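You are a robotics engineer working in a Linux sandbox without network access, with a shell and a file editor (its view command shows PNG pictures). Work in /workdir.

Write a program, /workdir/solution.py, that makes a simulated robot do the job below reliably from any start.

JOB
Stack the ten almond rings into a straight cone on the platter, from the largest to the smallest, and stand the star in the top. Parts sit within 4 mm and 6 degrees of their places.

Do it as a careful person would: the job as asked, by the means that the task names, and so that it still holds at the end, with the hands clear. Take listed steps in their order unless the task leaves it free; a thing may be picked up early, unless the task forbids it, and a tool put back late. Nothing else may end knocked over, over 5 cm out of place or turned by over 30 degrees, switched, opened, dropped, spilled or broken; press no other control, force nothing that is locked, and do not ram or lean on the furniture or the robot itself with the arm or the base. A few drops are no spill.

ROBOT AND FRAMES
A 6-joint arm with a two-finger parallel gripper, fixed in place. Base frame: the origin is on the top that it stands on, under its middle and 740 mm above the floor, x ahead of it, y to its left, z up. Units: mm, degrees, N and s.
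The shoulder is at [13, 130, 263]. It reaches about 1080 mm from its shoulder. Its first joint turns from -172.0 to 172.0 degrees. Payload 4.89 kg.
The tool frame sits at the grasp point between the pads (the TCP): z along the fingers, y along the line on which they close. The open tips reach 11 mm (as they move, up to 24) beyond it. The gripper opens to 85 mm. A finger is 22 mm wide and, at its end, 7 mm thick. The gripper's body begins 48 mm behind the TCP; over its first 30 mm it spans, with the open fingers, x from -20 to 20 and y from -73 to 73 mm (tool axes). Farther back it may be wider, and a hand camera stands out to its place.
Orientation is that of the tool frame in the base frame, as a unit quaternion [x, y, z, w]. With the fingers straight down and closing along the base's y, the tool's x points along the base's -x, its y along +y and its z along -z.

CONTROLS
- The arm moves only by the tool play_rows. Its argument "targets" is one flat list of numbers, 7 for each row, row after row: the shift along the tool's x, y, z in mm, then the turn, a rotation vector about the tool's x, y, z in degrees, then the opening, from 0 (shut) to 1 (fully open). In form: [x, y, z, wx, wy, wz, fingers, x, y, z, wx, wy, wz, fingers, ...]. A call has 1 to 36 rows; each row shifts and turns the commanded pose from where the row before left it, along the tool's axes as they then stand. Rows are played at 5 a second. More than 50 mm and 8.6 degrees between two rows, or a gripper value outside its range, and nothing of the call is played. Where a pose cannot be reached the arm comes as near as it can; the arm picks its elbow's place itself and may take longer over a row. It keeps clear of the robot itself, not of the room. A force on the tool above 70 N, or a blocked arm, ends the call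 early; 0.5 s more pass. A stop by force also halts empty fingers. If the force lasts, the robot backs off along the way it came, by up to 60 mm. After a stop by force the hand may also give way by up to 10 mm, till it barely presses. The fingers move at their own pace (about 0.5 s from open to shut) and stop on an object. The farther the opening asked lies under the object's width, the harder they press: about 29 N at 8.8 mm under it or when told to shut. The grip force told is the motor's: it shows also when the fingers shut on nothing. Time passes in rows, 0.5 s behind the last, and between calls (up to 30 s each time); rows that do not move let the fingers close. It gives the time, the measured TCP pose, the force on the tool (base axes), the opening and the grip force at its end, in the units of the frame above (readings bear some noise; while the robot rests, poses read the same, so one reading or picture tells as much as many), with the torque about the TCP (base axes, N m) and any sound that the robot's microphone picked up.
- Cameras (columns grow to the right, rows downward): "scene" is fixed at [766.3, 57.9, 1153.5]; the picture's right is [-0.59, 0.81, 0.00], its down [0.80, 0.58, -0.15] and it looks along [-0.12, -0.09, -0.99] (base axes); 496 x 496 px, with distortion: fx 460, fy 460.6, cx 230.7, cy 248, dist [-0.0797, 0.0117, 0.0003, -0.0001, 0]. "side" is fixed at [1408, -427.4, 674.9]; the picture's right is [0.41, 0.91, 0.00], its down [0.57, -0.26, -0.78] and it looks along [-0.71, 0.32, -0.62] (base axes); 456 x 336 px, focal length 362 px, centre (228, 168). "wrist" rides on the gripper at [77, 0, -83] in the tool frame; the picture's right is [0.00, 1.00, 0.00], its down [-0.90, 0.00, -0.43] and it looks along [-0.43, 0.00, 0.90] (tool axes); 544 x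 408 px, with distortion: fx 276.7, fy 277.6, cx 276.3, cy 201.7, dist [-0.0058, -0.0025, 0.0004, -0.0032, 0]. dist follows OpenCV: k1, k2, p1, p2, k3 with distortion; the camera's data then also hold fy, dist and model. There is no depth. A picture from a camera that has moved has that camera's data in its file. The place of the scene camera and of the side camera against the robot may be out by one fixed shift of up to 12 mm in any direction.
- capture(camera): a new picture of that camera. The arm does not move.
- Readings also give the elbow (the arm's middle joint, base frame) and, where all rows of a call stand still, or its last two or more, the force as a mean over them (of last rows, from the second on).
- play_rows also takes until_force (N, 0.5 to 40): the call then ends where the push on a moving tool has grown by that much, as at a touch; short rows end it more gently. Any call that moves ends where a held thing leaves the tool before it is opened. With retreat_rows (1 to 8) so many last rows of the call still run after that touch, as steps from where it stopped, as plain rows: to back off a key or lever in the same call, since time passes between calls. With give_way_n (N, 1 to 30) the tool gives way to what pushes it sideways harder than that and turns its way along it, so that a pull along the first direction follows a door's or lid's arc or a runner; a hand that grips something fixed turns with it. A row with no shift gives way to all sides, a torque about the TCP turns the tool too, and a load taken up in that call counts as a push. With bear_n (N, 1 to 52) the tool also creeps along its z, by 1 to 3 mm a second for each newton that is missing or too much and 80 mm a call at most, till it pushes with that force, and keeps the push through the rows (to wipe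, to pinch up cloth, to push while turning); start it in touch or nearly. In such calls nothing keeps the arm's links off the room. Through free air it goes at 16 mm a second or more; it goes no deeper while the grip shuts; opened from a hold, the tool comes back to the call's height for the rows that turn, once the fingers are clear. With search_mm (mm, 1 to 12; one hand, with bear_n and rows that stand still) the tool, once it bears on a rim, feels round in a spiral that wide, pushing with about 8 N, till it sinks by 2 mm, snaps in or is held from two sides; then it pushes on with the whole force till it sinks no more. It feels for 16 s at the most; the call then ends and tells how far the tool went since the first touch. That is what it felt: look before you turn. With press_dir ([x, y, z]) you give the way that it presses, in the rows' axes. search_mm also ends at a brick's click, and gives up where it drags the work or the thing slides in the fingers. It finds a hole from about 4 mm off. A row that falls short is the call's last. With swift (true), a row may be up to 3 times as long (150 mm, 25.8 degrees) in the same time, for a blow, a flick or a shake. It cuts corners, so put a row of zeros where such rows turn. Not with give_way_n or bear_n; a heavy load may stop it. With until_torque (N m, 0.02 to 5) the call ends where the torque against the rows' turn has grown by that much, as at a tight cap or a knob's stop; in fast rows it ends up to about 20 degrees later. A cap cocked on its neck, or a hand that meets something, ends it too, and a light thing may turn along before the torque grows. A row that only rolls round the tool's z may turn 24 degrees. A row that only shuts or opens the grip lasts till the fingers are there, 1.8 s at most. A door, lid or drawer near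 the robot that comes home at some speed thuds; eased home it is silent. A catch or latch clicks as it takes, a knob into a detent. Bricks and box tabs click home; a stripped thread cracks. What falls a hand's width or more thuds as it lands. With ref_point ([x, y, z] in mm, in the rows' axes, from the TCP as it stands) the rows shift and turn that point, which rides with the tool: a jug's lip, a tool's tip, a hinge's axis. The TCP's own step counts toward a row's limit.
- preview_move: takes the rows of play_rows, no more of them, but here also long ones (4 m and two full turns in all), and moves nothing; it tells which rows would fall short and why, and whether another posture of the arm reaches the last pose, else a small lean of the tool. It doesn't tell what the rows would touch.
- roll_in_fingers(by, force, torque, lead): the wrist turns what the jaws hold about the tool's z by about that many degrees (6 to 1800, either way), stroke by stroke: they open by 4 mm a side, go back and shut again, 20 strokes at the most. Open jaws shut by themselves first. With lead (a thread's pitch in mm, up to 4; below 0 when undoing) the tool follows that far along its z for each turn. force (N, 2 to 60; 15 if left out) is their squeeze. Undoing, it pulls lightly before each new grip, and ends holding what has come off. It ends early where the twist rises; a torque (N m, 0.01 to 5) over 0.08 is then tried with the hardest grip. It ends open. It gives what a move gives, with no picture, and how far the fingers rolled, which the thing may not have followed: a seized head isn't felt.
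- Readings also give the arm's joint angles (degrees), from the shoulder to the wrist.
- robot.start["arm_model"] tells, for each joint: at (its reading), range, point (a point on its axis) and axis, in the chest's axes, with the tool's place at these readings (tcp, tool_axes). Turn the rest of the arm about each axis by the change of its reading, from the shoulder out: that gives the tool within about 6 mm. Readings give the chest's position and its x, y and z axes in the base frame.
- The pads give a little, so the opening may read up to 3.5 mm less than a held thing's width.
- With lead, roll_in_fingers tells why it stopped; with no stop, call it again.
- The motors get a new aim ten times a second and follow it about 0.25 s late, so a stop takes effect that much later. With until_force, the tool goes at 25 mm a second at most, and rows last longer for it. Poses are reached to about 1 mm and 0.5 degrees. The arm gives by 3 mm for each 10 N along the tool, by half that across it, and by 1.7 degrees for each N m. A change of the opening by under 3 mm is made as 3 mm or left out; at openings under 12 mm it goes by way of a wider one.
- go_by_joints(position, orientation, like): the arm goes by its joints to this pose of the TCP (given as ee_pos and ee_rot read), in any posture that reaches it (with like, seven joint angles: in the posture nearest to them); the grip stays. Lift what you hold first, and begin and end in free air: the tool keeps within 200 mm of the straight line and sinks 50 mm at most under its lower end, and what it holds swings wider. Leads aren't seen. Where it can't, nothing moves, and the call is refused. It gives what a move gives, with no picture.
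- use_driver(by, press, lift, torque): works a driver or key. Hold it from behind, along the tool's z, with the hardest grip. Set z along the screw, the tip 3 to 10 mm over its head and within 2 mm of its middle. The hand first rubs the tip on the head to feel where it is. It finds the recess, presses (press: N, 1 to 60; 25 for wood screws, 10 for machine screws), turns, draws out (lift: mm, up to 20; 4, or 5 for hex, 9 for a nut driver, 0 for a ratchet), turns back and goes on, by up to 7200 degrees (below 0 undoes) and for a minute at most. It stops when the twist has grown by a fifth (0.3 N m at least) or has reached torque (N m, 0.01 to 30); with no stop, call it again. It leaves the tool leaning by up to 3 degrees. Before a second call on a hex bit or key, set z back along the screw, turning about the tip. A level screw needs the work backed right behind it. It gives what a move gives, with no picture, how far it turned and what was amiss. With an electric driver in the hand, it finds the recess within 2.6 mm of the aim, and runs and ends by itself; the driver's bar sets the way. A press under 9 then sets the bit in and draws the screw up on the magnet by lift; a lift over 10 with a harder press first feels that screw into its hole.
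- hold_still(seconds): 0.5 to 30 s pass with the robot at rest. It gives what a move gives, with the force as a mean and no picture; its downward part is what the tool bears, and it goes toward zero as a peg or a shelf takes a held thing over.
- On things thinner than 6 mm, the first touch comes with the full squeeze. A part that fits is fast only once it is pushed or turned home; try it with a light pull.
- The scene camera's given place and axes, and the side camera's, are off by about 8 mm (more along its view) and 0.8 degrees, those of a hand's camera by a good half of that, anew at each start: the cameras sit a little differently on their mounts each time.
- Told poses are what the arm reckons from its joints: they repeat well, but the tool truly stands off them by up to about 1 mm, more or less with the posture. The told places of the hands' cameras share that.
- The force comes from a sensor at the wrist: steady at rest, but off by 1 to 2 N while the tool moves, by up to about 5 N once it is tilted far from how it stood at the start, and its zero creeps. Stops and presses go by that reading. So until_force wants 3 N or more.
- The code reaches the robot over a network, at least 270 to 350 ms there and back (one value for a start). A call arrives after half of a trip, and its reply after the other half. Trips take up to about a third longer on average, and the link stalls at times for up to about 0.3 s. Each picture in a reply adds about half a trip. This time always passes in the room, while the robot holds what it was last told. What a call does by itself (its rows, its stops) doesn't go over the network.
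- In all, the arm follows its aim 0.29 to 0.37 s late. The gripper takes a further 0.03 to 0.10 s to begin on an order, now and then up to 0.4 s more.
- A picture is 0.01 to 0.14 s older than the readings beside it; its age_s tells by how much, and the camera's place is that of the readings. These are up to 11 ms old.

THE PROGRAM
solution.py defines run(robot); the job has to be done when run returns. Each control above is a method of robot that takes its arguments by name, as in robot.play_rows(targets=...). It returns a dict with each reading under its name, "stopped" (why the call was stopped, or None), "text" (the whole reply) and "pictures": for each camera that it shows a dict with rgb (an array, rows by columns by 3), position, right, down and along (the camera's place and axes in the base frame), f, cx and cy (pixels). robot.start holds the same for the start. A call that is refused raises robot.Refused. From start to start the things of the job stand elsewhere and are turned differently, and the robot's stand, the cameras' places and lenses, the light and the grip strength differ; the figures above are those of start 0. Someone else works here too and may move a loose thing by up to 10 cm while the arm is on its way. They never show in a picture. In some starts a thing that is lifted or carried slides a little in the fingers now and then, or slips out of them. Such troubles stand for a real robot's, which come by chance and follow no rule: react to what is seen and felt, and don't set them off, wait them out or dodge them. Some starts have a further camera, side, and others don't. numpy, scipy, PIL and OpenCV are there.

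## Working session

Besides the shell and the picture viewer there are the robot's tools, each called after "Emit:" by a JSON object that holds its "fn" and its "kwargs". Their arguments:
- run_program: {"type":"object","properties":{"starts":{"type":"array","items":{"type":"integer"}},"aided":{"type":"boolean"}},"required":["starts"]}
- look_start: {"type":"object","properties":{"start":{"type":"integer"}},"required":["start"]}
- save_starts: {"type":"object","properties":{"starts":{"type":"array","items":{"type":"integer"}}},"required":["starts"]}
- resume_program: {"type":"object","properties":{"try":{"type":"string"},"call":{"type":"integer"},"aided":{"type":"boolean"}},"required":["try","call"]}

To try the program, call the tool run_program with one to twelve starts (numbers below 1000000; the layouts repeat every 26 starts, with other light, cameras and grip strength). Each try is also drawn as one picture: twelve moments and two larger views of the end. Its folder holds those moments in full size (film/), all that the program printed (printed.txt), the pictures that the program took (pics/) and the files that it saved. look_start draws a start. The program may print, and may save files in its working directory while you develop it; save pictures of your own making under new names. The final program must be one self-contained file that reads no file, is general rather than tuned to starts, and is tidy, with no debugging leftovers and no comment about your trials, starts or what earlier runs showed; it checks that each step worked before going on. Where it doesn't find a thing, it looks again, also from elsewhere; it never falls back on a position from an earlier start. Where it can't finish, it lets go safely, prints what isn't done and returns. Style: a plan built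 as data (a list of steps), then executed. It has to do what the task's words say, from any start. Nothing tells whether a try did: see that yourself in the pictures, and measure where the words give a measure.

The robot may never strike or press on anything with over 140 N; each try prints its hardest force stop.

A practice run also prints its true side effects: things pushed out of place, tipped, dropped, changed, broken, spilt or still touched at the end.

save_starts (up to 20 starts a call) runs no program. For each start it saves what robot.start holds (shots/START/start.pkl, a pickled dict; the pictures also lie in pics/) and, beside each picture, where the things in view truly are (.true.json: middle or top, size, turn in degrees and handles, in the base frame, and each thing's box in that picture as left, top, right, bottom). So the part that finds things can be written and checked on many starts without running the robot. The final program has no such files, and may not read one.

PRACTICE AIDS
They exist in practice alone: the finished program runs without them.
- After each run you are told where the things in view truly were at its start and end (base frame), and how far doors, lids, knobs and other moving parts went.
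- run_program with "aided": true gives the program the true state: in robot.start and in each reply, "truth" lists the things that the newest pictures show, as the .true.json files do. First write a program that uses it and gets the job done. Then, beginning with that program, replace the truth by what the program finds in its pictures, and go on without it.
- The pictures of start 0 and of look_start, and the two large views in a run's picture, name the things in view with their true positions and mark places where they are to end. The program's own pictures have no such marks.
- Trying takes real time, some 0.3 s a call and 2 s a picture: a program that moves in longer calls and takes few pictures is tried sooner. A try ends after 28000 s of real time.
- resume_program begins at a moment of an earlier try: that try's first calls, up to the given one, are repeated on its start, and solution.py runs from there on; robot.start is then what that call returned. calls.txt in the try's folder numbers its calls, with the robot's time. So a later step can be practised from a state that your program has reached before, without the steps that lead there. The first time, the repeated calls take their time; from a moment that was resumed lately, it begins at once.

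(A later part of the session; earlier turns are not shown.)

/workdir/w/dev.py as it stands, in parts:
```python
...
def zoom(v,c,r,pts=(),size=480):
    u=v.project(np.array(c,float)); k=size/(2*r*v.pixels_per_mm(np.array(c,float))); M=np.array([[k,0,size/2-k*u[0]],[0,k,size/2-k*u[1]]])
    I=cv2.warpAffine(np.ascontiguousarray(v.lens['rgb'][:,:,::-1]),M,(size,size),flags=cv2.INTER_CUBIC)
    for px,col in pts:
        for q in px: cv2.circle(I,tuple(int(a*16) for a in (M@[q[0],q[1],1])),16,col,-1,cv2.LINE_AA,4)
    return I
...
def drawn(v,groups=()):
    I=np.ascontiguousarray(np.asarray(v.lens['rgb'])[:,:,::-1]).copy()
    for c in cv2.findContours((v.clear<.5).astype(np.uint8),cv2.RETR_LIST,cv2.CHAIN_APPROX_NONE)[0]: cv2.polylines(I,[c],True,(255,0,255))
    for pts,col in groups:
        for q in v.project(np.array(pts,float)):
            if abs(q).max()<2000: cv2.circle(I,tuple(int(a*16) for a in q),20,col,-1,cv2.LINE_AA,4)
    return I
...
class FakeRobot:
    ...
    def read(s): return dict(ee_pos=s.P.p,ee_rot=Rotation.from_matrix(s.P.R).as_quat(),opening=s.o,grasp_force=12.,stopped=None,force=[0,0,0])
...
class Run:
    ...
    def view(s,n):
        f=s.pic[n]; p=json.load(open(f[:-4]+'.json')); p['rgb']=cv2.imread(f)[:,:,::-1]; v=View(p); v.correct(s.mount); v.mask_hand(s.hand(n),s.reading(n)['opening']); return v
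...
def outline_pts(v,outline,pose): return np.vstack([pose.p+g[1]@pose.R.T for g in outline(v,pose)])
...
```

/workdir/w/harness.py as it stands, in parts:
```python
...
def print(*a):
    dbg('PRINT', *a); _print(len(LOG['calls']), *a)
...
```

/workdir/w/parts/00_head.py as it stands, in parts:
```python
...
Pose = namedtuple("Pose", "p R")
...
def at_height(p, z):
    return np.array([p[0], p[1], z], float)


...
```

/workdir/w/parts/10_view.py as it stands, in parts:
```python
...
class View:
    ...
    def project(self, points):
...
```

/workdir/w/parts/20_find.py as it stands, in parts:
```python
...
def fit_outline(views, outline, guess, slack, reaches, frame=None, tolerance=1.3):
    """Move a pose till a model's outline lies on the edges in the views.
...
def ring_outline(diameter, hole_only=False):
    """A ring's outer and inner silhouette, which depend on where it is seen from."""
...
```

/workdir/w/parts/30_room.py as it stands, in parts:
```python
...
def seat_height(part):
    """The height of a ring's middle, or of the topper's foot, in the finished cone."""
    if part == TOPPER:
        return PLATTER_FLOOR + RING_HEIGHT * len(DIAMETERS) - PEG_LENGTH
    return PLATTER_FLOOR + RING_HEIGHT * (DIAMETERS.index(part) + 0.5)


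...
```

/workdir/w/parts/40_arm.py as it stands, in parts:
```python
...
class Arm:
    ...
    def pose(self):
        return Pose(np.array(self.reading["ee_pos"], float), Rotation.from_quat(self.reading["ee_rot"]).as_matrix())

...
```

```bash
cd /workdir/w; cat parts/60_job.py
```

```text
# ---------------------------------------------------------------- the job

def outline_of(part):
    return topper_outline if part == TOPPER else ring_outline(part)


def hover_height(part):
    return 72.0 if part == TOPPER else 48.0


def tilt_of(pose):
    return angle_between(pose.R[:, 2], UP)


class Job:
    """The steps of the job, and what is known while they run."""

    def __init__(self, robot):
        self.room = Room()
        self.arm = Arm(robot, self.room)
        self.done = []
        self.held = None
        self.blocked, self.vacated = [], []

    # -------- getting to know the table

    def rise(self):
        pose = self.arm.pose
        self.arm.slide(Pose(at_height(pose.p, max(pose.p[2], CARD_HEIGHT + 135)), pose.R), 45.0)

    def find_platter(self):
        places = [self.room.platter.p] if self.room.platter else []
        for place in places + [SHOULDER * [1, 1, 0] + reach * heading(way) for reach, way in TABLE_PLACES]:
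            platter = find_platter(self.arm.look(place, 600, 10, bearing(place - SHOULDER)), place, 450)
            if platter:
                self.move_platter(platter)
                return
        raise Trouble("the platter is not to be seen")

    def calibrate(self, sights):
        """Find the hand camera's mounting error from views of the platter: (direction, distance, slant)."""
        platter = self.room.platter
        views = [self.arm.look(platter.p, distance, slant, bearing(platter.p - SHOULDER) + yaw)
                 for yaw, distance, slant in sights]
        mount, platter, misfits = calibrate(views, platter)
        dbg("cal", mount, platter.p, misfits)  # DBG
        dbg("mount", Pose(mount, np.eye(3)), platter)  # DBG
        if misfits.max() > 0.6:
            self.find_platter()
            raise Trouble("the views of the platter disagree")
        self.arm.mount, self.room.platter = mount, platter
        return views

    def find_card(self):
        views = self.calibrate([(-120, 560, 15), (-50, 520, 20), (20, 600, 5), (80, 520, 15), (140, 560, 15)])
        self.room.card = find_card(views, self.room.platter)
        if not self.room.card:
            raise Trouble("the card is not to be seen")
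        self.room.floor = 32.0

    def search_places(self):
        """Places round the platter to look at, first those to either side as seen from the card."""
        along = bearing(self.room.card.R[:, 0])
        ways = ((370, 0), (370, 180), (0, 0), (640, 0), (640, 180), (400, -50), (400, -130), (400, 50), (400, 130))
        return [self.room.platter.p + reach * heading(along + way) for reach, way in ways]

    def scan(self, place, distance=480.0, reach=380.0):
        """Look at a place and note the loose parts round it."""
        view = self.arm.look(at_height(place, 0), distance, 10, bearing(place - SHOULDER))
        self.note_rings(view, place, reach)
        for red, _ in topper_blobs(view)[::-1]:
            collar = view.on_plane(red, COLLAR_RADIUS)[0]
            if TOPPER not in self.done and apart(collar, place) < reach:
                self.room.parts[TOPPER] = Pose(at_height(collar, 0), np.eye(3))

    def note_rings(self, view, place, reach):
        loose = [diameter for diameter in DIAMETERS if diameter not in self.done]
        best = {}
        for _, diameter, middle in ring_candidates(view, place, reach, loose, RING_REST)[:25] if loose else []:
            fit = fit_outline([view], ring_outline(diameter), Pose(middle, np.eye(3)), (10, 10, 0, 0, 0, 0), (4, 3))
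            if fit.support > 0.7 and fit.support * fit.seen > best.get(diameter, 0.5):
                best[diameter], self.room.parts[diameter] = fit.support * fit.seen, fit.pose

    def map_table(self):
        for place in self.search_places()[:2]:
            self.scan(place)
        dbg("map", list(self.room.parts))  # DBG

    def seek(self, part):
        """Look for a part: round the place where it was last seen, then all over the table."""
        last = self.room.parts.pop(part, None)
        for place in ([last.p] if last else []) + self.search_places():
            with suppress(Trouble):
                self.scan(place, 400.0)
            if part in self.room.parts:
                return
        raise Trouble("it is not to be seen")

    def measure(self, part):
        """Close views of a loose part; they give its pose."""
        for _ in range(3):
            if part in self.room.parts:
                guess = self.room.parts[part]
                if part == TOPPER:
                    views = self.look_round(guess.p + 22 * UP, 175, 30, (0, 70, 140))
                    fit = fit_topper(views, guess.p + COLLAR_RADIUS * UP)
                else:
                    views = [self.arm.look(guess.p, 250, 15)]
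                    self.note_rings(views[0], guess.p, 160)
                    fit = fit_outline(views, ring_outline(part), self.room.parts[part], RING_SLACK, (6, 4, 2.5))
                dbg("meas", part, fit)  # DBG
                if fit.support > SURE[part == TOPPER] and fit.seen > 0.5:
                    self.room.parts[part] = fit.pose
                    return views
            self.seek(part)
        raise Trouble("it could not be measured")

    def look_round(self, target, distance, slant, turns):
        """Views of the target from several directions, starting on the side that the wrist is turned to."""
        out = bearing(target - SHOULDER)
        way = 1 if arm_postures(stacked_poses([self.arm.pose]))[1][0] > 0 else -1
        return [self.arm.look(target, distance, slant, out + way * (by - np.mean(turns))) for by in turns]

    def track_platter(self, view):
        """Update the place of the platter, and of the cone on it; tell whether the view shows it."""
        fit = fit_outline([view], band_outline, self.room.platter, (10, 10, 0, 0, 0, 0), (8, 4, 3))
        dbg("plat", fit)  # DBG
        if fit.support < 0.6 or fit.seen < 0.25:
            return False
        self.move_platter(fit.pose)
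        return True

    def move_platter(self, pose):
        for part in self.done:
            self.room.parts[part] = shifted(self.room.parts[part], pose.p - self.room.platter.p)
        self.room.platter = pose

    def look_at_cone(self, height):
        """A view down the cone's axis, wherever the platter now stands."""
        for _ in range(3):
            before = self.room.platter.p
            view = self.arm.look(before, 270 + height / 2, 0)
            if not self.track_platter(view):
                self.find_platter()
            elif apart(before, self.room.platter.p) < 5:
                return view
        raise Trouble("the platter could not be measured")

    # -------- taking and placing

    def seat(self, part):
        """Where the part belongs: a ring over the platter's middle, the topper over the top ring's."""
        below = self.room.parts[DIAMETERS[-1]] if part == TOPPER else self.room.platter
        return at_height(below.p, seat_height(part))

    def placings(self, part, in_hand, opening):
        """The hand's poses that seat a part held so, as turned least from the present one."""
        hands = [compose(Pose(self.seat(part), turn(UP, yaw)), inverse(in_hand)) for yaw in range(0, 360, 15)]
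        hand, arm = self.room.clearances(stacked_poses(hands), hand_spheres(opening), 0.0)
        free = ((hand > (-5 if part == TOPPER else -1.5)) & (arm > ARM_MARGIN)
                & (self.arm.room_at([staging(hand) for hand in hands]).min(0) > 0))
        roll = arm_postures(stacked_poses([self.arm.pose] + hands))[1]
        return [hands[k] for k in np.argsort(abs(roll[1:] - roll[0]) + 0.5 * abs(roll[1:])) if free[k]]

    def ranked(self, grasps, part, pose):
        """The holds on a part at this pose that the arm reaches with room for the fingers, the best first."""
        hands = stacked_poses([compose(pose, grasp.hand) for grasp in grasps])
        costs = np.array([grasp.cost for grasp in grasps])
        for opening in {grasp.opening for grasp in grasps}:
            which = np.array([grasp.opening == opening for grasp in grasps])
            rooms = [self.room.clearances(Pose(hands.p[which] + lift * UP, hands.R[which]), hand_spheres(opening), 0.0)
                     for lift in (0, 8, 20, hover_height(part))]
            hand, arm = np.min(rooms, 0)
            costs[which] += np.where((hand > 1) & (arm > 1), 2 * np.clip(5 - hand, 0, 5) + 0.05 * np.clip(70 - arm, 0, 70)
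                                     + 1.5 * np.clip(ARM_MARGIN - arm, 0, ARM_MARGIN), np.inf)
        roll = arm_postures(hands)[1]
        costs += 0.015 * abs(roll - arm_postures(stacked_poses([self.arm.pose]))[1]) + 0.01 * abs(roll)
        if part != TOPPER:
            outward = (hands.p - pose.p) * [1, 1, 0] / ((part - WALL) / 2)
            costs += 10 * np.clip(outward @ self.room.card.R[:, 1] + 0.2, 0, 1)
        for failed in self.blocked:
            alike = (np.linalg.norm(hands.p - failed.p, axis=1) < 35) & (abs(hands.R[..., 1] @ failed.R[:, 1]) > 0.85)
            costs += 15 * alike
        return [grasps[k] for k in np.argsort(costs) if np.isfinite(costs[k])]

    def seating_grasps(self, part, pose):
        """The best few holds with which a part at this pose can be both taken and seated."""
        grasps = self.ranked(collar_grasps(pose) if part == TOPPER else ring_grasps(part), part, pose)
        return list(itertools.islice((g for g in grasps if self.placings(part, inverse(g.hand), g.opening)), 6))

    def pick(self, part, grasps, views):
        """Grip the part and lift it; the views that measured it are checked from just above it."""
        arm, pose = self.arm, self.room.parts[part]
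        if not grasps:
            raise Trouble("there is no way to grip it")
        arm.open_to(grasps[0].opening)
        grasps = [grasp for grasp in grasps if grasp.opening == grasps[0].opening]
        grasp = grasps[arm.travel([raised(compose(pose, g.hand), hover_height(part)) for g in grasps], tight=True)]
        if views:
            view = arm.picture()
            slack = TOPPER_SLACK if part == TOPPER else RING_SLACK
            still = fit_outline([view], outline_of(part), pose, np.zeros(6) + 0.01, (3,))
            fit = fit_outline(views + [view], outline_of(part), pose, slack, (4, 2.5, 2))
            dbg("hover", still, fit)  # DBG
            if still.support < 0.25:
                raise Trouble("it has been moved")
            pose = self.room.parts[part] = fit.pose
        hand = compose(pose, grasp.hand)
        dbg("grasp", hand.p, round(angle_between(hand.R[:, 2], -UP)), grasp.width)  # DBG
        arm.slide(raised(hand, hover_height(part) - 12))
        if arm.lower(hand) > 2.0:
            self.blocked.append(hand)
            raise Trouble("a finger came down on something")
        self.grip(part, grasp)
        self.held = Held(part, centred(compose(inverse(arm.pose), pose), part, grasp), grasp, pose)
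        del self.room.parts[part]
        arm.load = placed(part_spheres(part), self.held.pose)
        arm.slide(raised(arm.pose, 55), 12.0)

    def grip(self, part, grasp):
        """Close the fingers, a little tighter or looser each time, till the squeeze is firm but gentle."""
        pinch, stiffness = (4.5, 2.5) if grasp.width == part else (2.3, 4.5)
        for _ in range(6):
            self.arm.open_to(grasp.width - pinch)
            force = self.arm.reading["grasp_force"]
            dbg("grip", round(pinch, 1), self.arm.reading["opening"], force)  # DBG
            if SQUEEZE[0] < force < SQUEEZE[1] or part == TOPPER and force > SQUEEZE[0]:
                return
            self.arm.open_to(grasp.opening)
            pinch += np.clip((np.mean(SQUEEZE) - force) / stiffness, -2.0, 9.0 / stiffness)
        raise Trouble("the fingers found nothing")

    def measure_in_hand(self, view):
        """Take note if the held part has slid or swung in the fingers."""
        part, hand = self.held.part, self.arm.pose
        expected = compose(hand, self.held.pose)
        if self.arm.reading["grasp_force"] < 2:
            raise Trouble("it is no longer in the fingers")
        closing, axis = hand.R[:, 1], expected.R[:, 2]
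        across = unit(np.cross(closing, axis))
        frame = Pose(hand.p + tip_reach(self.held.grasp.width) * 0.8 * hand.R[:, 2],
                     np.column_stack([across, closing, np.cross(across, closing)]))
        if part == TOPPER:
            outline, slack = topper_outline, (3, 0.3, 3, 0.5, 6, 6)
        elif self.held.grasp.width == part:
            outline, slack = squashed(ring_outline(part), hand, 0.04), (4, 1, 4, 1, 4, 0)
        else:
            outline, slack = squashed(ring_outline(part), hand, 0.058), (4, 1, 2, 6, 4, 0)
        still = fit_outline([view], outline, expected, np.zeros(6) + 0.01, (3,))
        fit = fit_outline([view], outline, expected, slack, (6, 4, 2.5, 2), frame)
        dbg("inhand", expected, fit, round(still.support, 2))  # DBG
        if fit.support > SURE[part == TOPPER] and np.linalg.norm(fit.pose.p - expected.p) > 3 and part != TOPPER:
            self.held = self.held._replace(pose=compose(inverse(hand), fit.pose))

    def stage(self):
        """Carry the held part to above the cone; give the hand's pose that would seat it."""
        hands = self.placings(self.held.part, self.held.pose, self.held.grasp.opening)
        if not hands:
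            self.put_back()
            raise Trouble("it cannot be seated as it is held")
        return hands[self.arm.travel([staging(hand) for hand in hands])]

    def place(self, allowance=0.0):
        """Set the held part on the cone, aiming off along the fingers' closing line by the allowance."""
        arm, part = self.arm, self.held.part
        hand = self.stage()
        view = arm.picture()
        if not self.track_platter(view):
            self.look_at_cone(seat_height(part))
            hand = self.stage()
            view = arm.picture()
        self.measure_in_hand(view)
        axes = swing(hand.R @ self.held.pose.R[:, 2], UP) @ hand.R @ self.held.pose.R
        hand = compose(Pose(self.seat(part) + allowance * hand.R[:, 1], axes), inverse(self.held.pose))
        arm.slide(raised(hand, 30), 15.0)
        arm.slide(raised(hand, 16 if part == TOPPER else 8), 8.0)
        short = arm.lower(raised(hand, -2.5)) - 2.5
        dbg("down", round(short, 1), arm.reading["force"], compose(arm.pose, self.held.pose))  # DBG
        if part == TOPPER and short > 4:
            raise Trouble("the peg has not gone in")
        self.release()

    def release(self):
        arm = self.arm
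        self.room.parts[self.held.part] = compose(arm.pose, self.held.pose)
        opening, self.held, arm.load = self.held.grasp.opening, None, np.zeros((0, 4))
        arm.open_to(opening)
        arm.slide(raised(arm.pose, 75), 15.0)

    def set_down(self, pose):
        """Lower the held part to this pose on the table, and let go."""
        hand = compose(pose, inverse(self.held.pose))
        self.arm.travel([raised(hand, 60)], tight=True)
        self.arm.slide(raised(hand, 25))
        self.arm.lower(raised(hand, -8))
        self.release()

    def put_back(self):
        self.set_down(self.held.origin)

    def check_ring(self, diameter):
        """Look at the top ring's hole; tell how far it is off the platter's middle."""
        view = self.look_at_cone(seat_height(diameter))
        guess = Pose(self.seat(diameter), np.eye(3))
        fit = fit_outline([view], ring_outline(diameter, hole_only=True), guess, (10, 10, 0, 0, 0, 0), (8, 4, 2.5),
                          tolerance=2.2)
        dbg("check", fit, round(apart(fit.pose.p, guess.p), 1))  # DBG
        if fit.support < 0.6:
            raise Trouble("the ring is not on the cone")
        self.room.parts[diameter] = Pose(fit.pose.p, self.room.parts[diameter].R)
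        return fit.pose.p - guess.p

    def stack(self, diameter):
        """Put a ring on the cone, and set it again with the same hold till it lies in the middle."""
        if not self.held:
            views = self.measure(diameter)
            self.vacated.append(self.room.parts[diameter].p)
            self.pick(diameter, self.seating_grasps(diameter, self.room.parts[diameter]), views)
        grasp, allowance = self.held.grasp, 0.0
        for _ in range(4):
            self.place(allowance)
            closing = self.arm.pose.R[:, 1]
            miss = self.check_ring(diameter)
            if np.linalg.norm(miss) < 2.2:
                self.done.append(diameter)
                return
            allowance -= miss @ closing
            self.pick(diameter, [grasp], [])
        raise Trouble("it will not stay in the middle")

    def fetch_topper(self, views):
        """Lay the topper down where a ring was, turned so that it can be taken for seating."""
        pose = self.room.parts[TOPPER]
        self.pick(TOPPER, self.ranked(fetching_grasps(pose), TOPPER, pose), views)
        for spot, yaw in itertools.product(self.vacated[:2], (0, 60, -60, 120, -120, 180)):
            there = Pose(at_height(spot, pose.p[2]), turn(UP, yaw) @ pose.R)
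            hand = compose(there, inverse(self.held.pose))
            if self.arm.room_at([raised(hand, 60)]).min() > 0 and self.seating_grasps(TOPPER, there):
                self.set_down(there)
                return
        raise Trouble("there is no better place for it")

    def crown(self):
        if self.held:
            self.put_back()
        views = self.measure(TOPPER)
        if not self.seating_grasps(TOPPER, self.room.parts[TOPPER]):
            self.fetch_topper(views)
            views = self.measure(TOPPER)
        self.pick(TOPPER, self.seating_grasps(TOPPER, self.room.parts[TOPPER]), views)
        self.place()
        guess = self.room.parts[TOPPER]
        views = self.look_round(guess.p + 22 * UP, 175, 35, (0, 70, 140))
        dbg("crown", guess, fit_outline(views, topper_outline, guess, TOPPER_SLACK, (5, 3, 2)))  # DBG
        self.done.append(TOPPER)

    def retire(self):
        self.arm.slide(raised(self.arm.pose, 100), 40.0)

    def recover(self):
        """After a trouble: note where a lost part fell, and lift the hand clear."""
        arm = self.arm
        if self.held and arm.reading["grasp_force"] < 2:
            fallen = compose(arm.pose, self.held.pose)
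            dbg("lost", self.held.part, fallen)  # DBG
            self.room.parts[self.held.part] = Pose(at_height(fallen.p, RING_REST), np.eye(3))
            self.held, arm.load = None, np.zeros((0, 4))
        with suppress(Trouble):
            arm.slide(raised(arm.pose, max(25, 110 - arm.pose.p[2])), 15.0)


def centred(in_hand, part, grasp):
    """A part's pose in the tool's axes once the closing fingers have drawn it to their middle."""
    planned = inverse(grasp.hand)
    if part == TOPPER:
        spot = COLLAR_MIDDLE * UP
        axes = swing(in_hand.R[:, 2], in_hand.R[:, 2] * [1, 0, 1] + planned.R[:, 2] * [0, 1, 0]) @ in_hand.R
        collar = (in_hand.p + in_hand.R @ spot) * [1, 0, 1] + (planned.p + planned.R @ spot) * [0, 1, 0]
        return Pose(collar - axes @ spot, axes)
    offset = planned.p[1] - 0.7 * np.sign(planned.p[1]) * (grasp.width == WALL)
    return Pose(np.array([in_hand.p[0], offset, in_hand.p[2]]), in_hand.R)


def staging(hand):
    """Where the hand waits by the cone: above its place, with the camera over the cone."""
    return shifted(hand, 60 * UP - 55 * hand.R[:, 0] * [1, 1, 0])


Held = namedtuple("Held", "part pose grasp origin")
Step = namedtuple("Step", "text action arguments")


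def make_plan(job):
    return [
        Step("lift the hand above the table", job.rise, ()),
        Step("find the platter", job.find_platter, ()),
        Step("find the card", job.find_card, ()),
        Step("calibrate the hand camera", job.calibrate, (CLOSE_SIGHTS,)),
        Step("find the loose parts", job.map_table, ()),
        *[Step(f"stack the {diameter} mm ring", job.stack, (diameter,)) for diameter in DIAMETERS],
        Step("stand the star in the top", job.crown, ()),
        Step("take the hand clear", job.retire, ()),
    ]


def run(robot):
    job = Job(robot)
    plan = make_plan(job)
    for number, step in enumerate(plan):
        for _ in range(ATTEMPTS):
            try:
                step.action(*step.arguments)
                break
            except (Trouble, robot.Refused) as trouble:
                print(f"{step.text}: {trouble}")
                job.recover()
        else:
            print("Not done: " + "; ".join(step.text for step in plan[number:]))
            return
    print("The cone is stacked and the star stands in its top.")
```

```bash
cd /workdir/w; cat harness.py dev.py mkres.py ex9.py t20.py ana.py; ls ../runs
```

```text
import pickle as _pickle, traceback as _tb, time as _time
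LOG = {'calls': [], 'dbg': []}
def _fmt(a):
    if isinstance(a, Fit): return '<%s s%.2f v%.2f>' % (_fmt(a.pose), a.support, a.seen)
    if isinstance(a, Pose): return '%s t%.1f' % (_fmt(a.p), angle_between(a.R[:, 2], UP))
    if isinstance(a, (np.ndarray, list)) and len(a) and not isinstance(a[0], str) and 'topper' not in list(map(str, a)): return '[' + ' '.join('%.1f' % x if abs(x) >= 1 else '%.2f' % x for x in a) + ']'
    return str(a)
def dbg(*a):
    LOG['dbg'].append((len(LOG['calls']), ' '.join(_fmt(x) for x in a), [tuple(x) if isinstance(x, Pose) else (tuple(x.pose) if isinstance(x, Fit) and x.pose else None) for x in a]))
_print = print
def print(*a):
    dbg('PRINT', *a); _print(len(LOG['calls']), *a)
class _Spy:
    def __init__(s, robot): s._r = robot; s.start = robot.start; s.Refused = robot.Refused
    def __getattr__(s, name):
        def call(**k):
            r = getattr(s._r, name)(**k)
            LOG['calls'].append((name, k, {x: y for x, y in r.items() if x != 'pictures'}))
            return r
        return call
_run = run
def run(robot):
    LOG['start'] = {x: y for x, y in robot.start.items() if x != 'pictures'}
    try:
        (globals().get('dev_run') or _run)(_Spy(robot))
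    except Exception:
        print(_tb.format_exc()[-900:])
    finally:
        _pickle.dump(LOG, open('log.pkl', 'wb'))
        open('dbg.txt', 'w').write('\n'.join('%d %s' % d[:2] for d in LOG['dbg']) + '\n')
import sys,glob,pickle,json,os,time
sys.path.insert(0,'/workdir/w')
from mont import *
def dbg(*a): pass
for f in sorted(glob.glob('/workdir/w/parts/*.py')): exec(compile(open(f).read(),f,'exec'))
np.set_printoptions(precision=2,suppress=True,linewidth=170)
def truth(s):
    T={}
    for c in ['scene','side','wrist']:
        for x in json.load(open(f'/workdir/shots/{s}/pics/000_{c}.true.json'))['things']:
            if 'size' in x: T[(x['name'],tuple(x['centre']),x['size'][0])]=x
    return list(T.values())
def pick(T,n,size=None):
    r=[t for t in T if t['name'].startswith(n) and (size is None or t['size'][0]==size)]
    return r[0] if r else None
STARTS=sorted(int(os.path.basename(os.path.dirname(f))) for f in glob.glob('/workdir/shots/*/start.pkl'))
def load_views(path):
    L=pickle.load(open(path,'rb')); V={}
    A=heading(np.arange(0,360,4.)); Tn=heading(np.arange(0,360,4.)+90)
    for tag,pic,p,q,o,_ in L['pics']:
        v=View(pic); v.mask_hand(Pose(np.array(p),Rotation.from_quat(q).as_matrix()),o); V.setdefault(tag,[]).append(v)
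    c=pick(L['things'],'red')['centre']; x=np.array([0,0,0,0,0,0,c[0],c[1],12.4])
    for reach in (12,8,4,3,3):
        tr=[trace(v,v.red,x[6:9]+89.3*A,Tn,-A,reach,0.05,ridge=5) for v in V['platter']]
        def res(x):
            for v in V['platter']: v.correct(x[:6])
            return np.concatenate([softened(misses(t,x[6:9]+89.3*A)) for t in tr])
        x=least_squares(res,x).x
    for vs in V.values():
        for v in vs: v.correct(x[:6])
    return L,V,x
def zoom(v,c,r,pts=(),size=480):
    u=v.project(np.array(c,float)); k=size/(2*r*v.pixels_per_mm(np.array(c,float))); M=np.array([[k,0,size/2-k*u[0]],[0,k,size/2-k*u[1]]])
    I=cv2.warpAffine(np.ascontiguousarray(v.lens['rgb'][:,:,::-1]),M,(size,size),flags=cv2.INTER_CUBIC)
    for px,col in pts:
        for q in px: cv2.circle(I,tuple(int(a*16) for a in (M@[q[0],q[1],1])),16,col,-1,cv2.LINE_AA,4)
    return I
def load_log(path):
    L=pickle.load(open(path,'rb')); V={}; TT={}
    for tag,pic,p,q,o,tr in L['pics']:
        v=View(pic); v.mask_hand(Pose(np.array(p),Rotation.from_quat(q).as_matrix()),o); V.setdefault(tag,[]).append(v)
        for t in (tr or []):
            if 'size' in t: TT[(t['name'],tuple(t['centre']),t['size'][0])]=t
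    for t in L['things']:
        if 'size' in t: TT[(t['name'],tuple(t['centre']),t['size'][0])]=t
    return list(TT.values()),V
def drawn(v,groups=()):
    I=np.ascontiguousarray(np.asarray(v.lens['rgb'])[:,:,::-1]).copy()
    for c in cv2.findContours((v.clear<.5).astype(np.uint8),cv2.RETR_LIST,cv2.CHAIN_APPROX_NONE)[0]: cv2.polylines(I,[c],True,(255,0,255))
    for pts,col in groups:
        for q in v.project(np.array(pts,float)):
            if abs(q).max()<2000: cv2.circle(I,tuple(int(a*16) for a in q),20,col,-1,cv2.LINE_AA,4)
    return I
def true_room(T,room):
    pl=at_height(pick(T,'red')['centre'],0); room.platter=Pose(pl,np.eye(3)); room.floor=32.
    L=pick(T,'lea')
    if L: room.card=Pose(at_height(L['centre'],0),turn(UP,L['yaw']))
    for D in DIAMETERS:
        t=pick(T,'alm',D)
        if t: room.parts[D]=Pose(at_height(t['centre'],10.5),np.eye(3))
    room.parts[TOPPER]=true_topper(pick(T,'star'))
def true_topper(t):
    R=turn(UP,t['yaw'])@turn([1,0,0],t['tilt']) if t['tilt']!=83 else turn(UP,135)@turn([1,0,0],83)@turn(UP,80); return Pose(np.array(t['centre'])-33*R[:,2],R)
class FakeRobot:
    Refused=ValueError
    def __init__(s,p=(450,100,400)):
        s.P=Pose(np.array(p,float),hand_axes(0)); s.o=85.; s.start=s.read(); s.rows=0
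    def read(s): return dict(ee_pos=s.P.p,ee_rot=Rotation.from_matrix(s.P.R).as_quat(),opening=s.o,grasp_force=12.,stopped=None,force=[0,0,0])
    def play_rows(s,targets,**k):
        for r in np.reshape(targets,(-1,7)):
            assert np.linalg.norm(r[:3])<=50 and np.linalg.norm(r[3:6])<=8.6,r
            s.P=compose(s.P,Pose(r[:3],turn(r[3:6],1))); s.o=r[6]*85; s.rows+=1
        return s.read()
CARDS={0:(368,-348,133),12:(500,267,41)}
def layout(l):
    T={}
    for s in (l+26,l):
        if s in STARTS:
            for t in truth(s): T[(t['name'],t['size'][0])]=t
    T=list(T.values())
    if not pick(T,'lea'):
        pl=np.array(pick(T,'red')['centre']); x,y,yaw=CARDS.get(l,(pl[0]-185,pl[1]-185,135))
        T.append(dict(name='leaflet',centre=[x,y,133],yaw=yaw,size=[420]))
    return T
class Run:
    def __init__(s,d):
        s.d=d if os.path.isdir(d) else sorted(glob.glob('/workdir/runs/*_start%s'%d))[-1]; s.L=pickle.load(open(s.d+'/log.pkl','rb')); s.calls=s.L['calls']
        caps=[k+1 for k,c in enumerate(s.calls) if c[0]=='capture']
        fs=[f for f in sorted(glob.glob(s.d+'/pics/*.png'),key=lambda f:int(os.path.basename(f).split('_')[0])) if not os.path.basename(f).startswith('000')]
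        s.pic=dict(zip(caps,[f for f in fs if f.endswith('wrist.png')][-len(caps):]))
        cal=[d for d in s.L['dbg'] if d[1].startswith('cal')]
        s.mount=np.array(cal[-1][1].split('[')[1].split(']')[0].split(),float) if cal else np.zeros(6)
        m=[d for d in s.L['dbg'] if d[1].startswith('mount')]
        if m: s.mount=m[-1][2][1][0]; s.platter=Pose(*m[-1][2][2])
    def reading(s,n): return next((c[2] for c in s.calls[:n][::-1] if 'ee_pos' in c[2]),s.L['start'])
    def hand(s,n): r=s.reading(n); return Pose(np.array(r['ee_pos']),Rotation.from_quat(r['ee_rot']).as_matrix())
    def view(s,n):
        f=s.pic[n]; p=json.load(open(f[:-4]+'.json')); p['rgb']=cv2.imread(f)[:,:,::-1]; v=View(p); v.correct(s.mount); v.mask_hand(s.hand(n),s.reading(n)['opening']); return v
    def true(s,n,name,size=None):
        for c in s.calls[:n][::-1]:
            t=pick([t for t in c[2].get('truth',[]) if 'size' in t],name,size)
            if t: return t
    def dbg(s,key): return [d for d in s.L['dbg'] if d[1].startswith(key)]
def outline_pts(v,outline,pose): return np.vstack([pose.p+g[1]@pose.R.T for g in outline(v,pose)])
def exact_mount(r):
    if r.dbg('mount'): return r
    d=r.dbg('cal')[-1]; ns=[n for n in sorted(r.pic) if n<=d[0]][-6:]; vs=[r.view(n) for n in ns]
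    for v in vs: v.correct(r.mount)
    c=np.array(d[1].split('[')[2].split(']')[0].split(),float)
    r.mount,r.platter,_=calibrate(vs,Pose(c,np.eye(3))); return r
# usage: mkres.py run call body.py -> writes res.py with a job in the state of that run
exec(open('/workdir/w/ana.py').read().split('def moves')[0])
r=exact_mount(Run(sys.argv[1])); n=int(sys.argv[2]); S=series(r); st={}
for k,s in S.items():
    ns=[m for m in s if m<=n] or [min(s)]; st[k]=s[max(ns)]
L=st[('lea',0)]
open('/workdir/w/res.py','w').write('''
def resumed(robot):
    job=Job(robot); job.arm.mount=np.array(%r); job.room.floor=32.; job.room.platter=Pose(np.array(%r),np.eye(3)); job.room.card=Pose(np.array(%r),turn(UP,%r))
    dbg('mount',Pose(job.arm.mount,np.eye(3)),job.room.platter)
    for D,c in %r.items():
        on=apart(c,job.room.platter.p)<8 and abs(c[2]-seat_height(D))<2
        job.room.parts[D]=Pose(np.array(c)+0.5*UP,np.eye(3))
        if on: job.done.append(D)
    job.room.parts[TOPPER]=Pose(at_height(%r,0),np.eye(3))
    return job
'''%(r.mount.tolist(),r.platter.p.tolist(),L['centre'][:2]+[0.],L['yaw'],{D:st[('alm',D)]['centre'] for D in DIAMETERS},st[('sta',0)]['centre'])+open(sys.argv[3]).read())
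def dev_run(robot):
    job=resumed(robot); arm=job.arm; p=job.room.platter.p; out=bearing(p-SHOULDER); h=seat_height(job.done[-1])
    arm.open_to(85)
    for slant in (60,40):
        for yaw in ((-130,-70,0,70,130) if slant==60 else (150,90,30,-30,-90,-150)):
            v=arm.look(p+h/2*UP,260,slant,out+yaw); dbg('cone',slant,yaw,round(angle_between(p+h/2*UP-v.pose.p,-UP)),round(bearing(p-v.pose.p)-out))
    for D in [D for D in DIAMETERS if D not in job.done][:2]:
        p=job.room.parts[D].p
        for slant,yaw in ((20,0),(45,40),(65,0),(75,-40)):
            v=arm.look(p,240,slant,bearing(p-SHOULDER)+yaw); dbg('ring',D,round(angle_between(p-v.pose.p,-UP)))
exec(open('dev.py').read())
def show(r,ns,items):
    for n in ns:
        c=r.calls[n-1]; T=[t for t in c[2].get('truth',[]) if 'size' in t]
        ts=[pick(T,*it) for it in items]
        print(n,c[0][:4],c[2].get('ee_pos',''),c[2].get('force',''),c[2].get('opening',''),c[2].get('grasp_force',''),[t and (t['centre'],t['tilt']) for t in ts],(c[2].get('stopped') or '')[:30])
if __name__=='__main__':
    show(Run('58'),range(56,104),[('alm',132),('alm',142)])
    print(); show(Run('61'),list(range(238,254))+list(range(283,294)),[('star',),('alm',52)])
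    print(); show(Run('62'),list(range(239,254))+list(range(271,286)),[('star',),('alm',52)])
exec(open('/workdir/w/dev.py').read())
def series(r):
    S={}
    for n,c in enumerate([('s',{},r.L['start'])]+r.calls):
        for t in c[2].get('truth',[]):
            if 'size' in t and t['name'][:3] in('alm','sta','red','lea'):
                S.setdefault((t['name'][:3],int(t['size'][0]) if t['name'][0]=='a' else 0),{})[n]=t
    return S
def moves(r):
    for k,s in series(r).items():
        ns=sorted(s)
        for a,b in zip(ns,ns[1:]):
            d=np.linalg.norm(np.array(s[a]['centre'])-s[b]['centre'])
            near=min(np.linalg.norm(r.hand(n).p-s[a]['centre']) for n in range(a,b+1)) if d>5 else 0
            if d>5 and near>110: print('  MOVED',k,a,b,s[a]['centre'],s[b]['centre'],'near %.0f'%near)
def holds(r):
    out=[]
    for g in r.dbg('grasp'):
        n=g[0]; m=[x for x in r.dbg('meas') if x[0]<=n][-1][1].split()[1]; nx=[x for x in r.dbg('inhand') if n<x[0]<n+22]
        if m=='topper' or not nx: continue
        gs=[x for x in r.dbg('grip') if n<x[0]<nx[0][0]]; k=nx[0][0]
        t=r.true(k,'alm',int(m)); lean=int(g[1].split()[-2]); e=np.array(t['centre'])-nx[0][2][1][0]
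        if t['tilt']>2 or np.linalg.norm(e)>2.5 or (lean>12 and g[1].endswith('15.0')): out.append('%d:%s/l%d F%s>%.1f t%d e%s'%(k,m,lean,gs[-1][1].split()[-1],r.reading(k)['grasp_force'],t['tilt'],e.round()))
    print('  ',' | '.join(out))
if __name__=='__main__':
  for d in sorted(sum([glob.glob('/workdir/runs/%s_start*'%a) for a in sys.argv[1:]],[])):
    r=Run(d); print(d[-12:]); moves(r); holds(r)
003_start0
003_start2
004_start0
004_start2
005_start0
006_start0
006_start2
006_start3
006_start5
007_start0
007_start2
007_start7
008_start53
008_start56
008_start64
009_start52
010_start52
011_start52
012_start52
012_start53
012_start54
013_start54
014_start55
014_start56
014_start57
014_start58
014_start59
014_start60
014_start61
014_start62
015_start58
016_start60
```

```bash
cd /workdir/w; cat ksim.py; cat res.py
```

```text
exec(open('/workdir/w/dev.py').read())
Arm.picture=lambda s:None
def ksim(l):
    T=layout(l); rb=FakeRobot(); job=Job(rb); true_room(T,job.room); out=[]; t0=time.time()
    job.track_platter=lambda v:True; job.measure_in_hand=lambda v:None
    def tr(f,*a):
        try: f(*a); return True
        except Trouble as e: out.append('!%s'%e); job.held=None; job.arm.load=np.zeros((0,4)); rb.P=Pose(np.array([450,100,400.]),hand_axes(0)); job.arm.reading=rb.read()
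    pl=job.room.platter.p
    for yaw,d,sl in CLOSE_SIGHTS: tr(job.arm.look,pl,d,sl,bearing(pl-SHOULDER)+yaw)
    for p in job.search_places()[:2]: tr(job.arm.look,p,480,10,bearing(p-SHOULDER))
    for part in DIAMETERS+[TOPPER]:
        if part not in job.room.parts: job.room.parts[part]=Pose(job.seat(part),np.eye(3)); out.append('?'); continue
        P=job.room.parts[part]
        if part==TOPPER: tr(job.look_round,P.p+22*UP,175,30,(0,70,140))
        else: tr(job.arm.look,P.p,250,15)
        job.vacated.append(P.p)
        if part==TOPPER and not job.seating_grasps(part,P): out.append('fetch'); tr(job.fetch_topper,[]); P=job.room.parts[part]; out.append(str(P.p.round()))
        if tr(job.pick,part,job.seating_grasps(part,P),[]):
            lean=angle_between(job.held.grasp.hand.R[:,2],-UP)
            out.append('%s%s%s'%(part,'' if job.held.grasp.width==WALL else 'a','/%.0f'%lean if lean>1 else '')); tr(job.place)
        job.room.parts[part]=Pose(job.seat(part),np.eye(3))
        tr(job.arm.look,pl,300,0)
    print(l,' '.join(out),'rows',rb.rows,'%.1fs'%(time.time()-t0))
for l in (map(int,sys.argv[1:]) if sys.argv[1:] else range(26)): ksim(l)

def resumed(robot):
    job=Job(robot); job.arm.mount=np.array([0.09999156316646332, -0.9602385915516163, -1.0336637512180333, -0.20507398682616418, 0.09355880872760801, -0.06939395473128605]); job.room.floor=32.; job.room.platter=Pose(np.array([576.4474649095245, -102.92512453251993, 0.5444067773783142]),np.eye(3)); job.room.card=Pose(np.array([386.0, -293.0, 0.0]),turn(UP,135.0))
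    dbg('mount',Pose(job.arm.mount,np.eye(3)),job.room.platter)
    for D,c in {142: [577.0, -103.0, 14.0], 132: [577.0, -103.0, 27.0], 122: [577.0, -103.0, 40.0], 112: [577.0, -103.0, 53.0], 102: [577.0, -103.0, 66.0], 92: [578.0, -102.0, 79.0], 82: [578.0, -103.0, 92.0], 72: [577.0, -103.0, 105.0], 62: [576.0, -103.0, 118.0], 52: [648.0, -100.0, 33.0]}.items():
        on=apart(c,job.room.platter.p)<8 and abs(c[2]-seat_height(D))<2
        job.room.parts[D]=Pose(np.array(c)+0.5*UP,np.eye(3))
        if on: job.done.append(D)
    job.room.parts[TOPPER]=Pose(at_height([428.0, 349.0, 33.0],0),np.eye(3))
    return job
def dev_run(robot):
    job=resumed(robot); arm=job.arm; p=job.room.platter.p; out=bearing(p-SHOULDER); h=seat_height(job.done[-1])
    arm.open_to(85)
    for slant in (60,40):
        for yaw in ((-130,-70,0,70,130) if slant==60 else (150,90,30,-30,-90,-150)):
            v=arm.look(p+h/2*UP,260,slant,out+yaw); dbg('cone',slant,yaw,round(angle_between(p+h/2*UP-v.pose.p,-UP)),round(bearing(p-v.pose.p)-out))
    for D in [D for D in DIAMETERS if D not in job.done][:2]:
        p=job.room.parts[D].p
        for slant,yaw in ((20,0),(45,40),(65,0),(75,-40)):
            v=arm.look(p,240,slant,bearing(p-SHOULDER)+yaw); dbg('ring',D,round(angle_between(p-v.pose.p,-UP)))
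```

```bash
cd /workdir/w; cat mont.py; cat ../runs/016_start60/dbg.txt; cat > t25.py <<'E'
exec(open('dev.py').read())
r=Run('/workdir/runs/016_start60')
ims=[drawn(r.view(n)) for n in (3,5,9,13,17,21,25,27,29)]
I=np.vstack([np.hstack(ims[k:k+3]) for k in (0,3,6)]); cv2.imwrite('m1.png',I)
E
python3 t25.py
```

```text
import cv2, numpy as np, sys, os
def mont(files, out, cols, scale=1.0, labels=None):
    ims=[cv2.imread(f) if isinstance(f,str) else f for f in files]
    ims=[cv2.resize(i,None,fx=scale,fy=scale,interpolation=cv2.INTER_CUBIC if scale>1 else cv2.INTER_AREA) for i in ims]
    h=max(i.shape[0] for i in ims); w=max(i.shape[1] for i in ims)
    rows=(len(ims)+cols-1)//cols
    M=np.zeros((rows*h,cols*w,3),np.uint8)
    for k,i in enumerate(ims):
        i=i.copy()
        if labels: cv2.putText(i,str(labels[k]),(5,20),cv2.FONT_HERSHEY_SIMPLEX,0.6,(0,255,255),2)
        M[(k//cols)*h:(k//cols)*h+i.shape[0],(k%cols)*w:(k%cols)*w+i.shape[1]]=i
    cv2.imwrite(out,M)
def scatter(pts, title, size=420):
    """pts: list of (x,y,bgr)"""
    I=np.full((size,size,3),255,np.uint8); x=np.array([p[0] for p in pts]); y=np.array([p[1] for p in pts])
    x0,x1,y0,y1=x.min(),x.max(),y.min(),y.max()
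    f=lambda a,b:(int(40+(a-x0)/(x1-x0+1e-9)*(size-55)),int(size-25-(b-y0)/(y1-y0+1e-9)*(size-50)))
    for t in np.linspace(0,1,6):
        a=x0+t*(x1-x0); b=y0+t*(y1-y0)
        cv2.line(I,f(a,y0),f(a,y1),(225,225,225)); cv2.line(I,f(x0,b),f(x1,b),(225,225,225))
        cv2.putText(I,'%.4g'%round(a,1),(f(a,y0)[0]-14,size-8),0,.35,(0,0,0)); cv2.putText(I,'%.4g'%round(b,1),(0,f(x0,b)[1]+3),0,.35,(0,0,0))
    for a,b,c in pts: cv2.circle(I,f(a,b),2,c,-1)
    cv2.putText(I,title,(60,15),0,.5,(0,0,0)); return I
0 mount [0.10 -0.96 -1.0 -0.21 0.09 -0.07] t0.0 [576.4 -102.9 0.54] t0.0
3 cone 60 -130 60 -130
5 cone 60 -70 60 -70
7 cone 60 0 60 -20
9 cone 60 70 60 70
11 cone 60 130 60 130
13 cone 40 150 41 130
15 cone 40 90 40 90
17 cone 40 30 40 30
19 cone 40 -30 40 -30
21 cone 40 -90 40 -90
23 cone 40 -150 40 -150
25 ring 52 20
27 ring 52 45
29 ring 52 65
31 ring 52 75
```

View /workdir/w/m1.png

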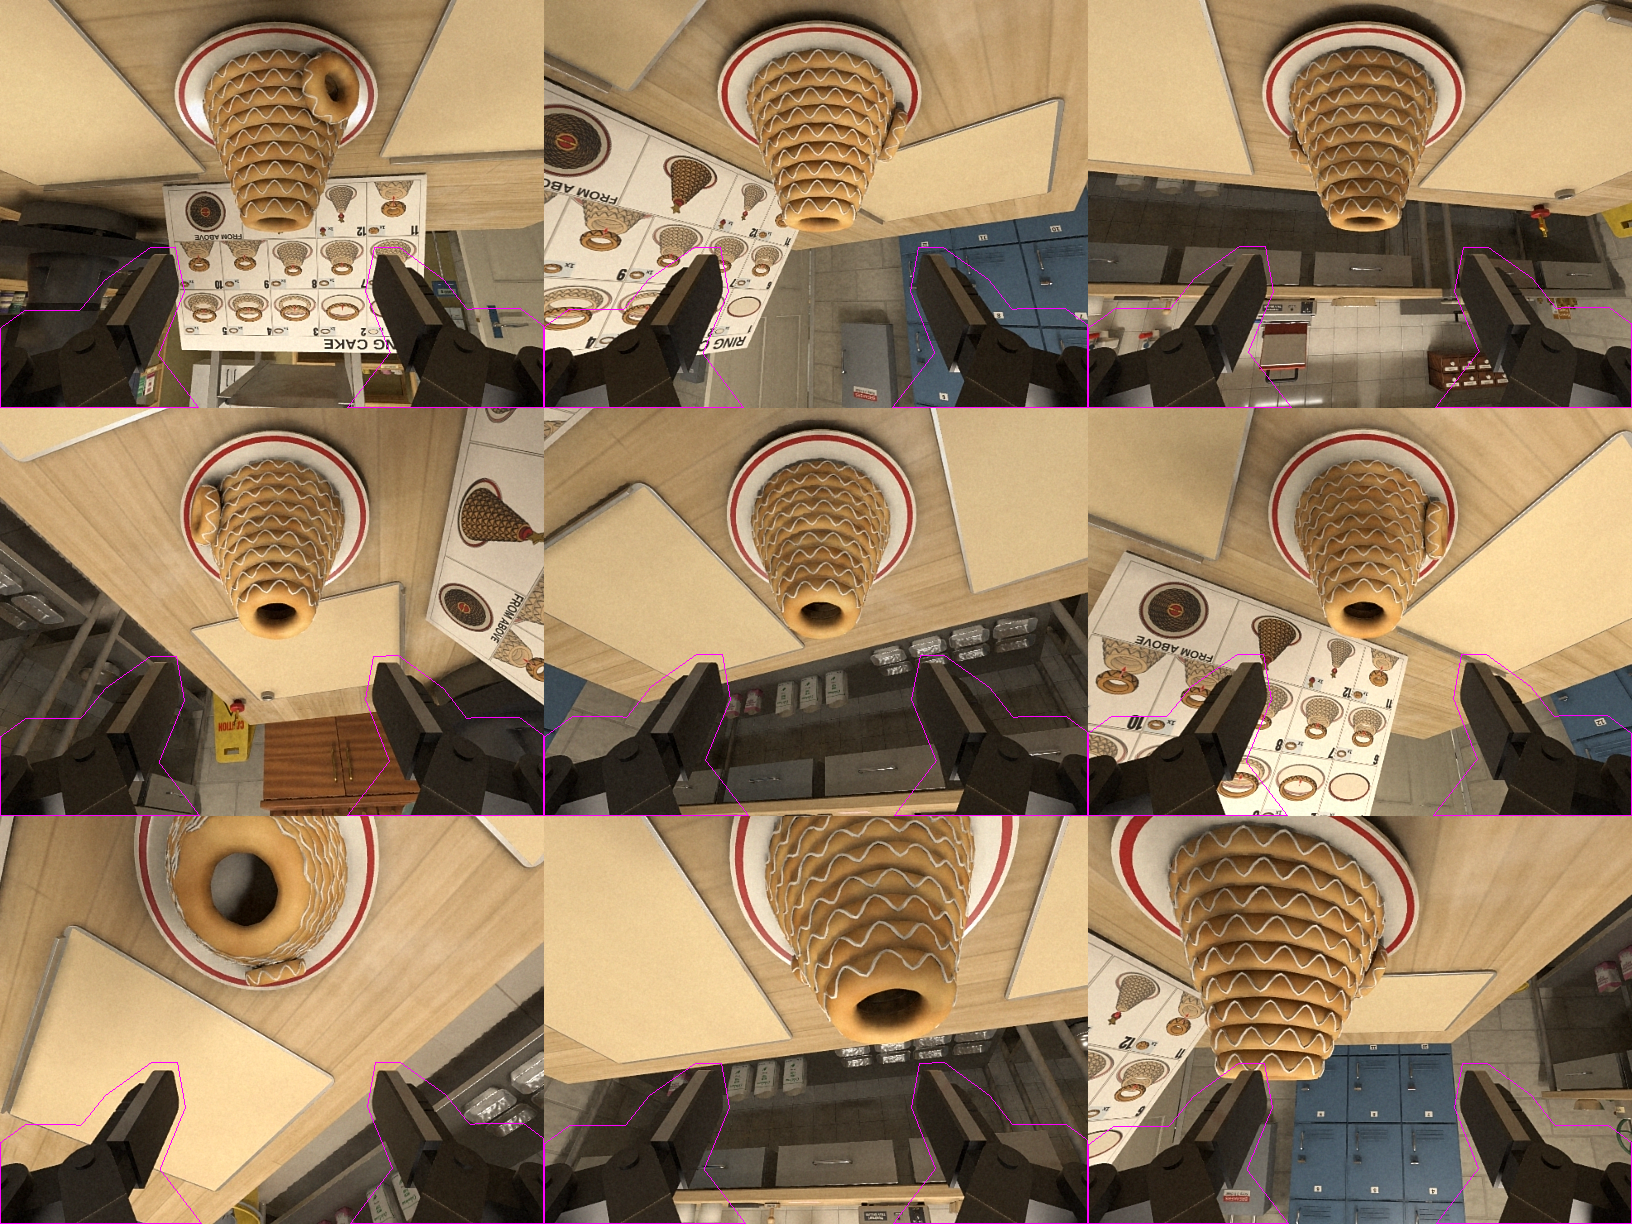

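```bash
cd /workdir/w; cat > t26.py <<'E'
exec(open('dev.py').read())
r=Run('/workdir/runs/016_start60')
def flank_outline(diameter,lo=-0.1,hi=0.7):
    def outline(view,pose):
        image,points,along,inward,least,ridge=ring_outline(diameter)(view,pose)[1]
        keep=(lo<-inward[:,2])&(-inward[:,2]<hi)
        return [(image,points[keep],along[keep],inward[keep],least,ridge)]
    return outline
T={142: [577.0, -103.0, 14.0], 132: [577.0, -103.0, 27.0], 122: [577.0, -103.0, 40.0], 112: [577.0, -103.0, 53.0], 102: [577.0, -103.0, 66.0], 92: [578.0, -102.0, 79.0], 82: [578.0, -103.0, 92.0], 72: [577.0, -103.0, 105.0], 62: [576.0, -103.0, 118.0]}
for ns in ((3,5,7,9,11),(3,7),(5,7,9),(9,11,3)):
    V=[r.view(n) for n in ns]; print(ns)
    for off in ([0,0,0],[4,0,0],[0,-5,0]):
        out=[]
        for D,c in T.items():
            g=Pose(at_height(r.platter.p,seat_height(D))+off,np.eye(3))
            f=fit_outline(V,flank_outline(D),g,(6,6,0,0,0,0),(6,4,2.5))
            out.append('%d %4.1f,%4.1f s%.1f'%(D,*(f.pose.p-c)[:2],f.support))
        print('  ',' |'.join(out))
ims=[]
for n in (3,7,9):
    v=r.view(n); pts=[(v.project(outline_pts(v,flank_outline(D),Pose(at_height(c,seat_height(D)),np.eye(3)))),(255,0,0) if D%20==2 else (0,160,0)) for D,c in T.items()]
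    ims.append(zoom(v,r.platter.p+[0,0,65],100,pts,600))
cv2.imwrite('m1.png',np.hstack(ims))
E
python3 t26.py
```

```text
(3, 5, 7, 9, 11)
   142 -0.1,-0.5 s0.5 |132 -0.0,-0.8 s0.5 |122 -0.2,-0.2 s0.4 |112 -0.8, 0.4 s0.5 |102 -0.4, 0.3 s0.6 |92  0.3,-0.4 s0.5 |82 -0.6,-0.2 s0.7 |72  0.1,-0.7 s0.9 |62 -1.1, 0.4 s0.8
   142 -0.1,-0.5 s0.5 |132 -0.0,-0.8 s0.6 |122 -0.0,-0.5 s0.5 |112 -0.8, 0.4 s0.5 |102 -0.3, 0.3 s0.6 |92  0.3,-0.4 s0.5 |82 -0.6,-0.3 s0.7 |72  0.1,-0.7 s0.9 |62 -1.1, 0.4 s0.8
   142 -0.1,-0.5 s0.5 |132 -0.0,-0.8 s0.5 |122 -0.8,-1.7 s0.5 |112 -0.8, 0.4 s0.5 |102 -0.4, 0.3 s0.6 |92  0.4,-0.4 s0.5 |82 -0.6,-0.3 s0.7 |72  0.1,-0.7 s0.9 |62 -1.1, 0.4 s0.8
(3, 7)
   142  0.3,-0.3 s0.6 |132  0.3,-0.8 s0.6 |122 -1.2, 2.3 s0.3 |112 -0.6, 0.5 s0.6 |102 -0.5, 0.4 s0.6 |92 -0.2,-0.6 s0.6 |82 -0.4,-0.1 s0.7 |72  0.5,-0.5 s0.9 |62 -0.0, 0.1 s1.0
   142  0.4,-0.3 s0.5 |132  0.5,-0.9 s0.6 |122  1.4,-0.2 s0.5 |112 -0.6, 0.5 s0.6 |102 -0.4, 0.4 s0.6 |92 -0.1,-0.6 s0.6 |82 -0.3,-0.1 s0.7 |72  0.5,-0.4 s0.9 |62 -0.0, 0.1 s1.0
   142  0.2,-0.4 s0.6 |132  0.5,-0.9 s0.6 |122  0.4,-0.8 s0.5 |112 -5.2,-3.5 s0.4 |102 -0.5, 0.4 s0.6 |92 -0.2,-0.8 s0.6 |82 -0.4,-0.1 s0.8 |72  0.5,-0.4 s0.9 |62 -0.0, 0.0 s1.0
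(5, 7, 9)
   142  0.2,-0.2 s0.6 |132 -0.0,-0.6 s0.6 |122 -0.5,-0.6 s0.5 |112 -0.9, 0.6 s0.5 |102 -0.1, 0.2 s0.6 |92  0.2,-0.6 s0.5 |82 -0.7,-0.0 s0.6 |72  0.0,-0.4 s0.8 |62 -1.5, 0.9 s0.8
   142  0.3,-0.2 s0.6 |132  0.0,-0.6 s0.6 |122 -0.2,-0.2 s0.5 |112 -0.7, 0.3 s0.4 |102 -0.1, 0.2 s0.6 |92  0.2,-0.6 s0.5 |82 -0.7,-0.0 s0.6 |72  0.0,-0.4 s0.8 |62 -1.5, 0.8 s0.8
   142  0.2,-0.3 s0.6 |132 -0.0,-0.6 s0.6 |122 -0.8,-1.7 s0.5 |112 -0.8, 0.4 s0.4 |102 -0.1, 0.2 s0.5 |92  0.2,-0.7 s0.5 |82 -0.7,-0.1 s0.6 |72  0.0,-0.4 s0.8 |62 -1.5, 0.8 s0.8
(9, 11, 3)
   142 -0.3,-0.7 s0.5 |132 -0.3,-1.1 s0.6 |122  0.4,-0.3 s0.5 |112 -1.2,-0.1 s0.5 |102 -0.5, 0.2 s0.6 |92  0.3,-0.1 s0.6 |82 -0.2,-0.3 s0.7 |72  0.1,-0.8 s0.9 |62 -1.1,-0.1 s0.9
   142 -0.2,-0.6 s0.5 |132 -0.3,-1.1 s0.6 |122  0.6,-0.2 s0.5 |112 -0.8, 0.3 s0.5 |102 -0.5, 0.2 s0.6 |92  0.4,-0.1 s0.6 |82 -0.2,-0.3 s0.7 |72  0.1,-0.8 s0.9 |62 -1.1,-0.1 s0.9
   142 -0.3,-0.7 s0.5 |132 -0.4,-1.3 s0.5 |122 -1.5,-2.8 s0.5 |112 -1.2,-0.2 s0.5 |102 -0.5, 0.1 s0.6 |92  0.3,-0.2 s0.6 |82 -0.2,-0.3 s0.7 |72  0.1,-0.9 s0.9 |62 -1.1,-0.2 s0.9
```

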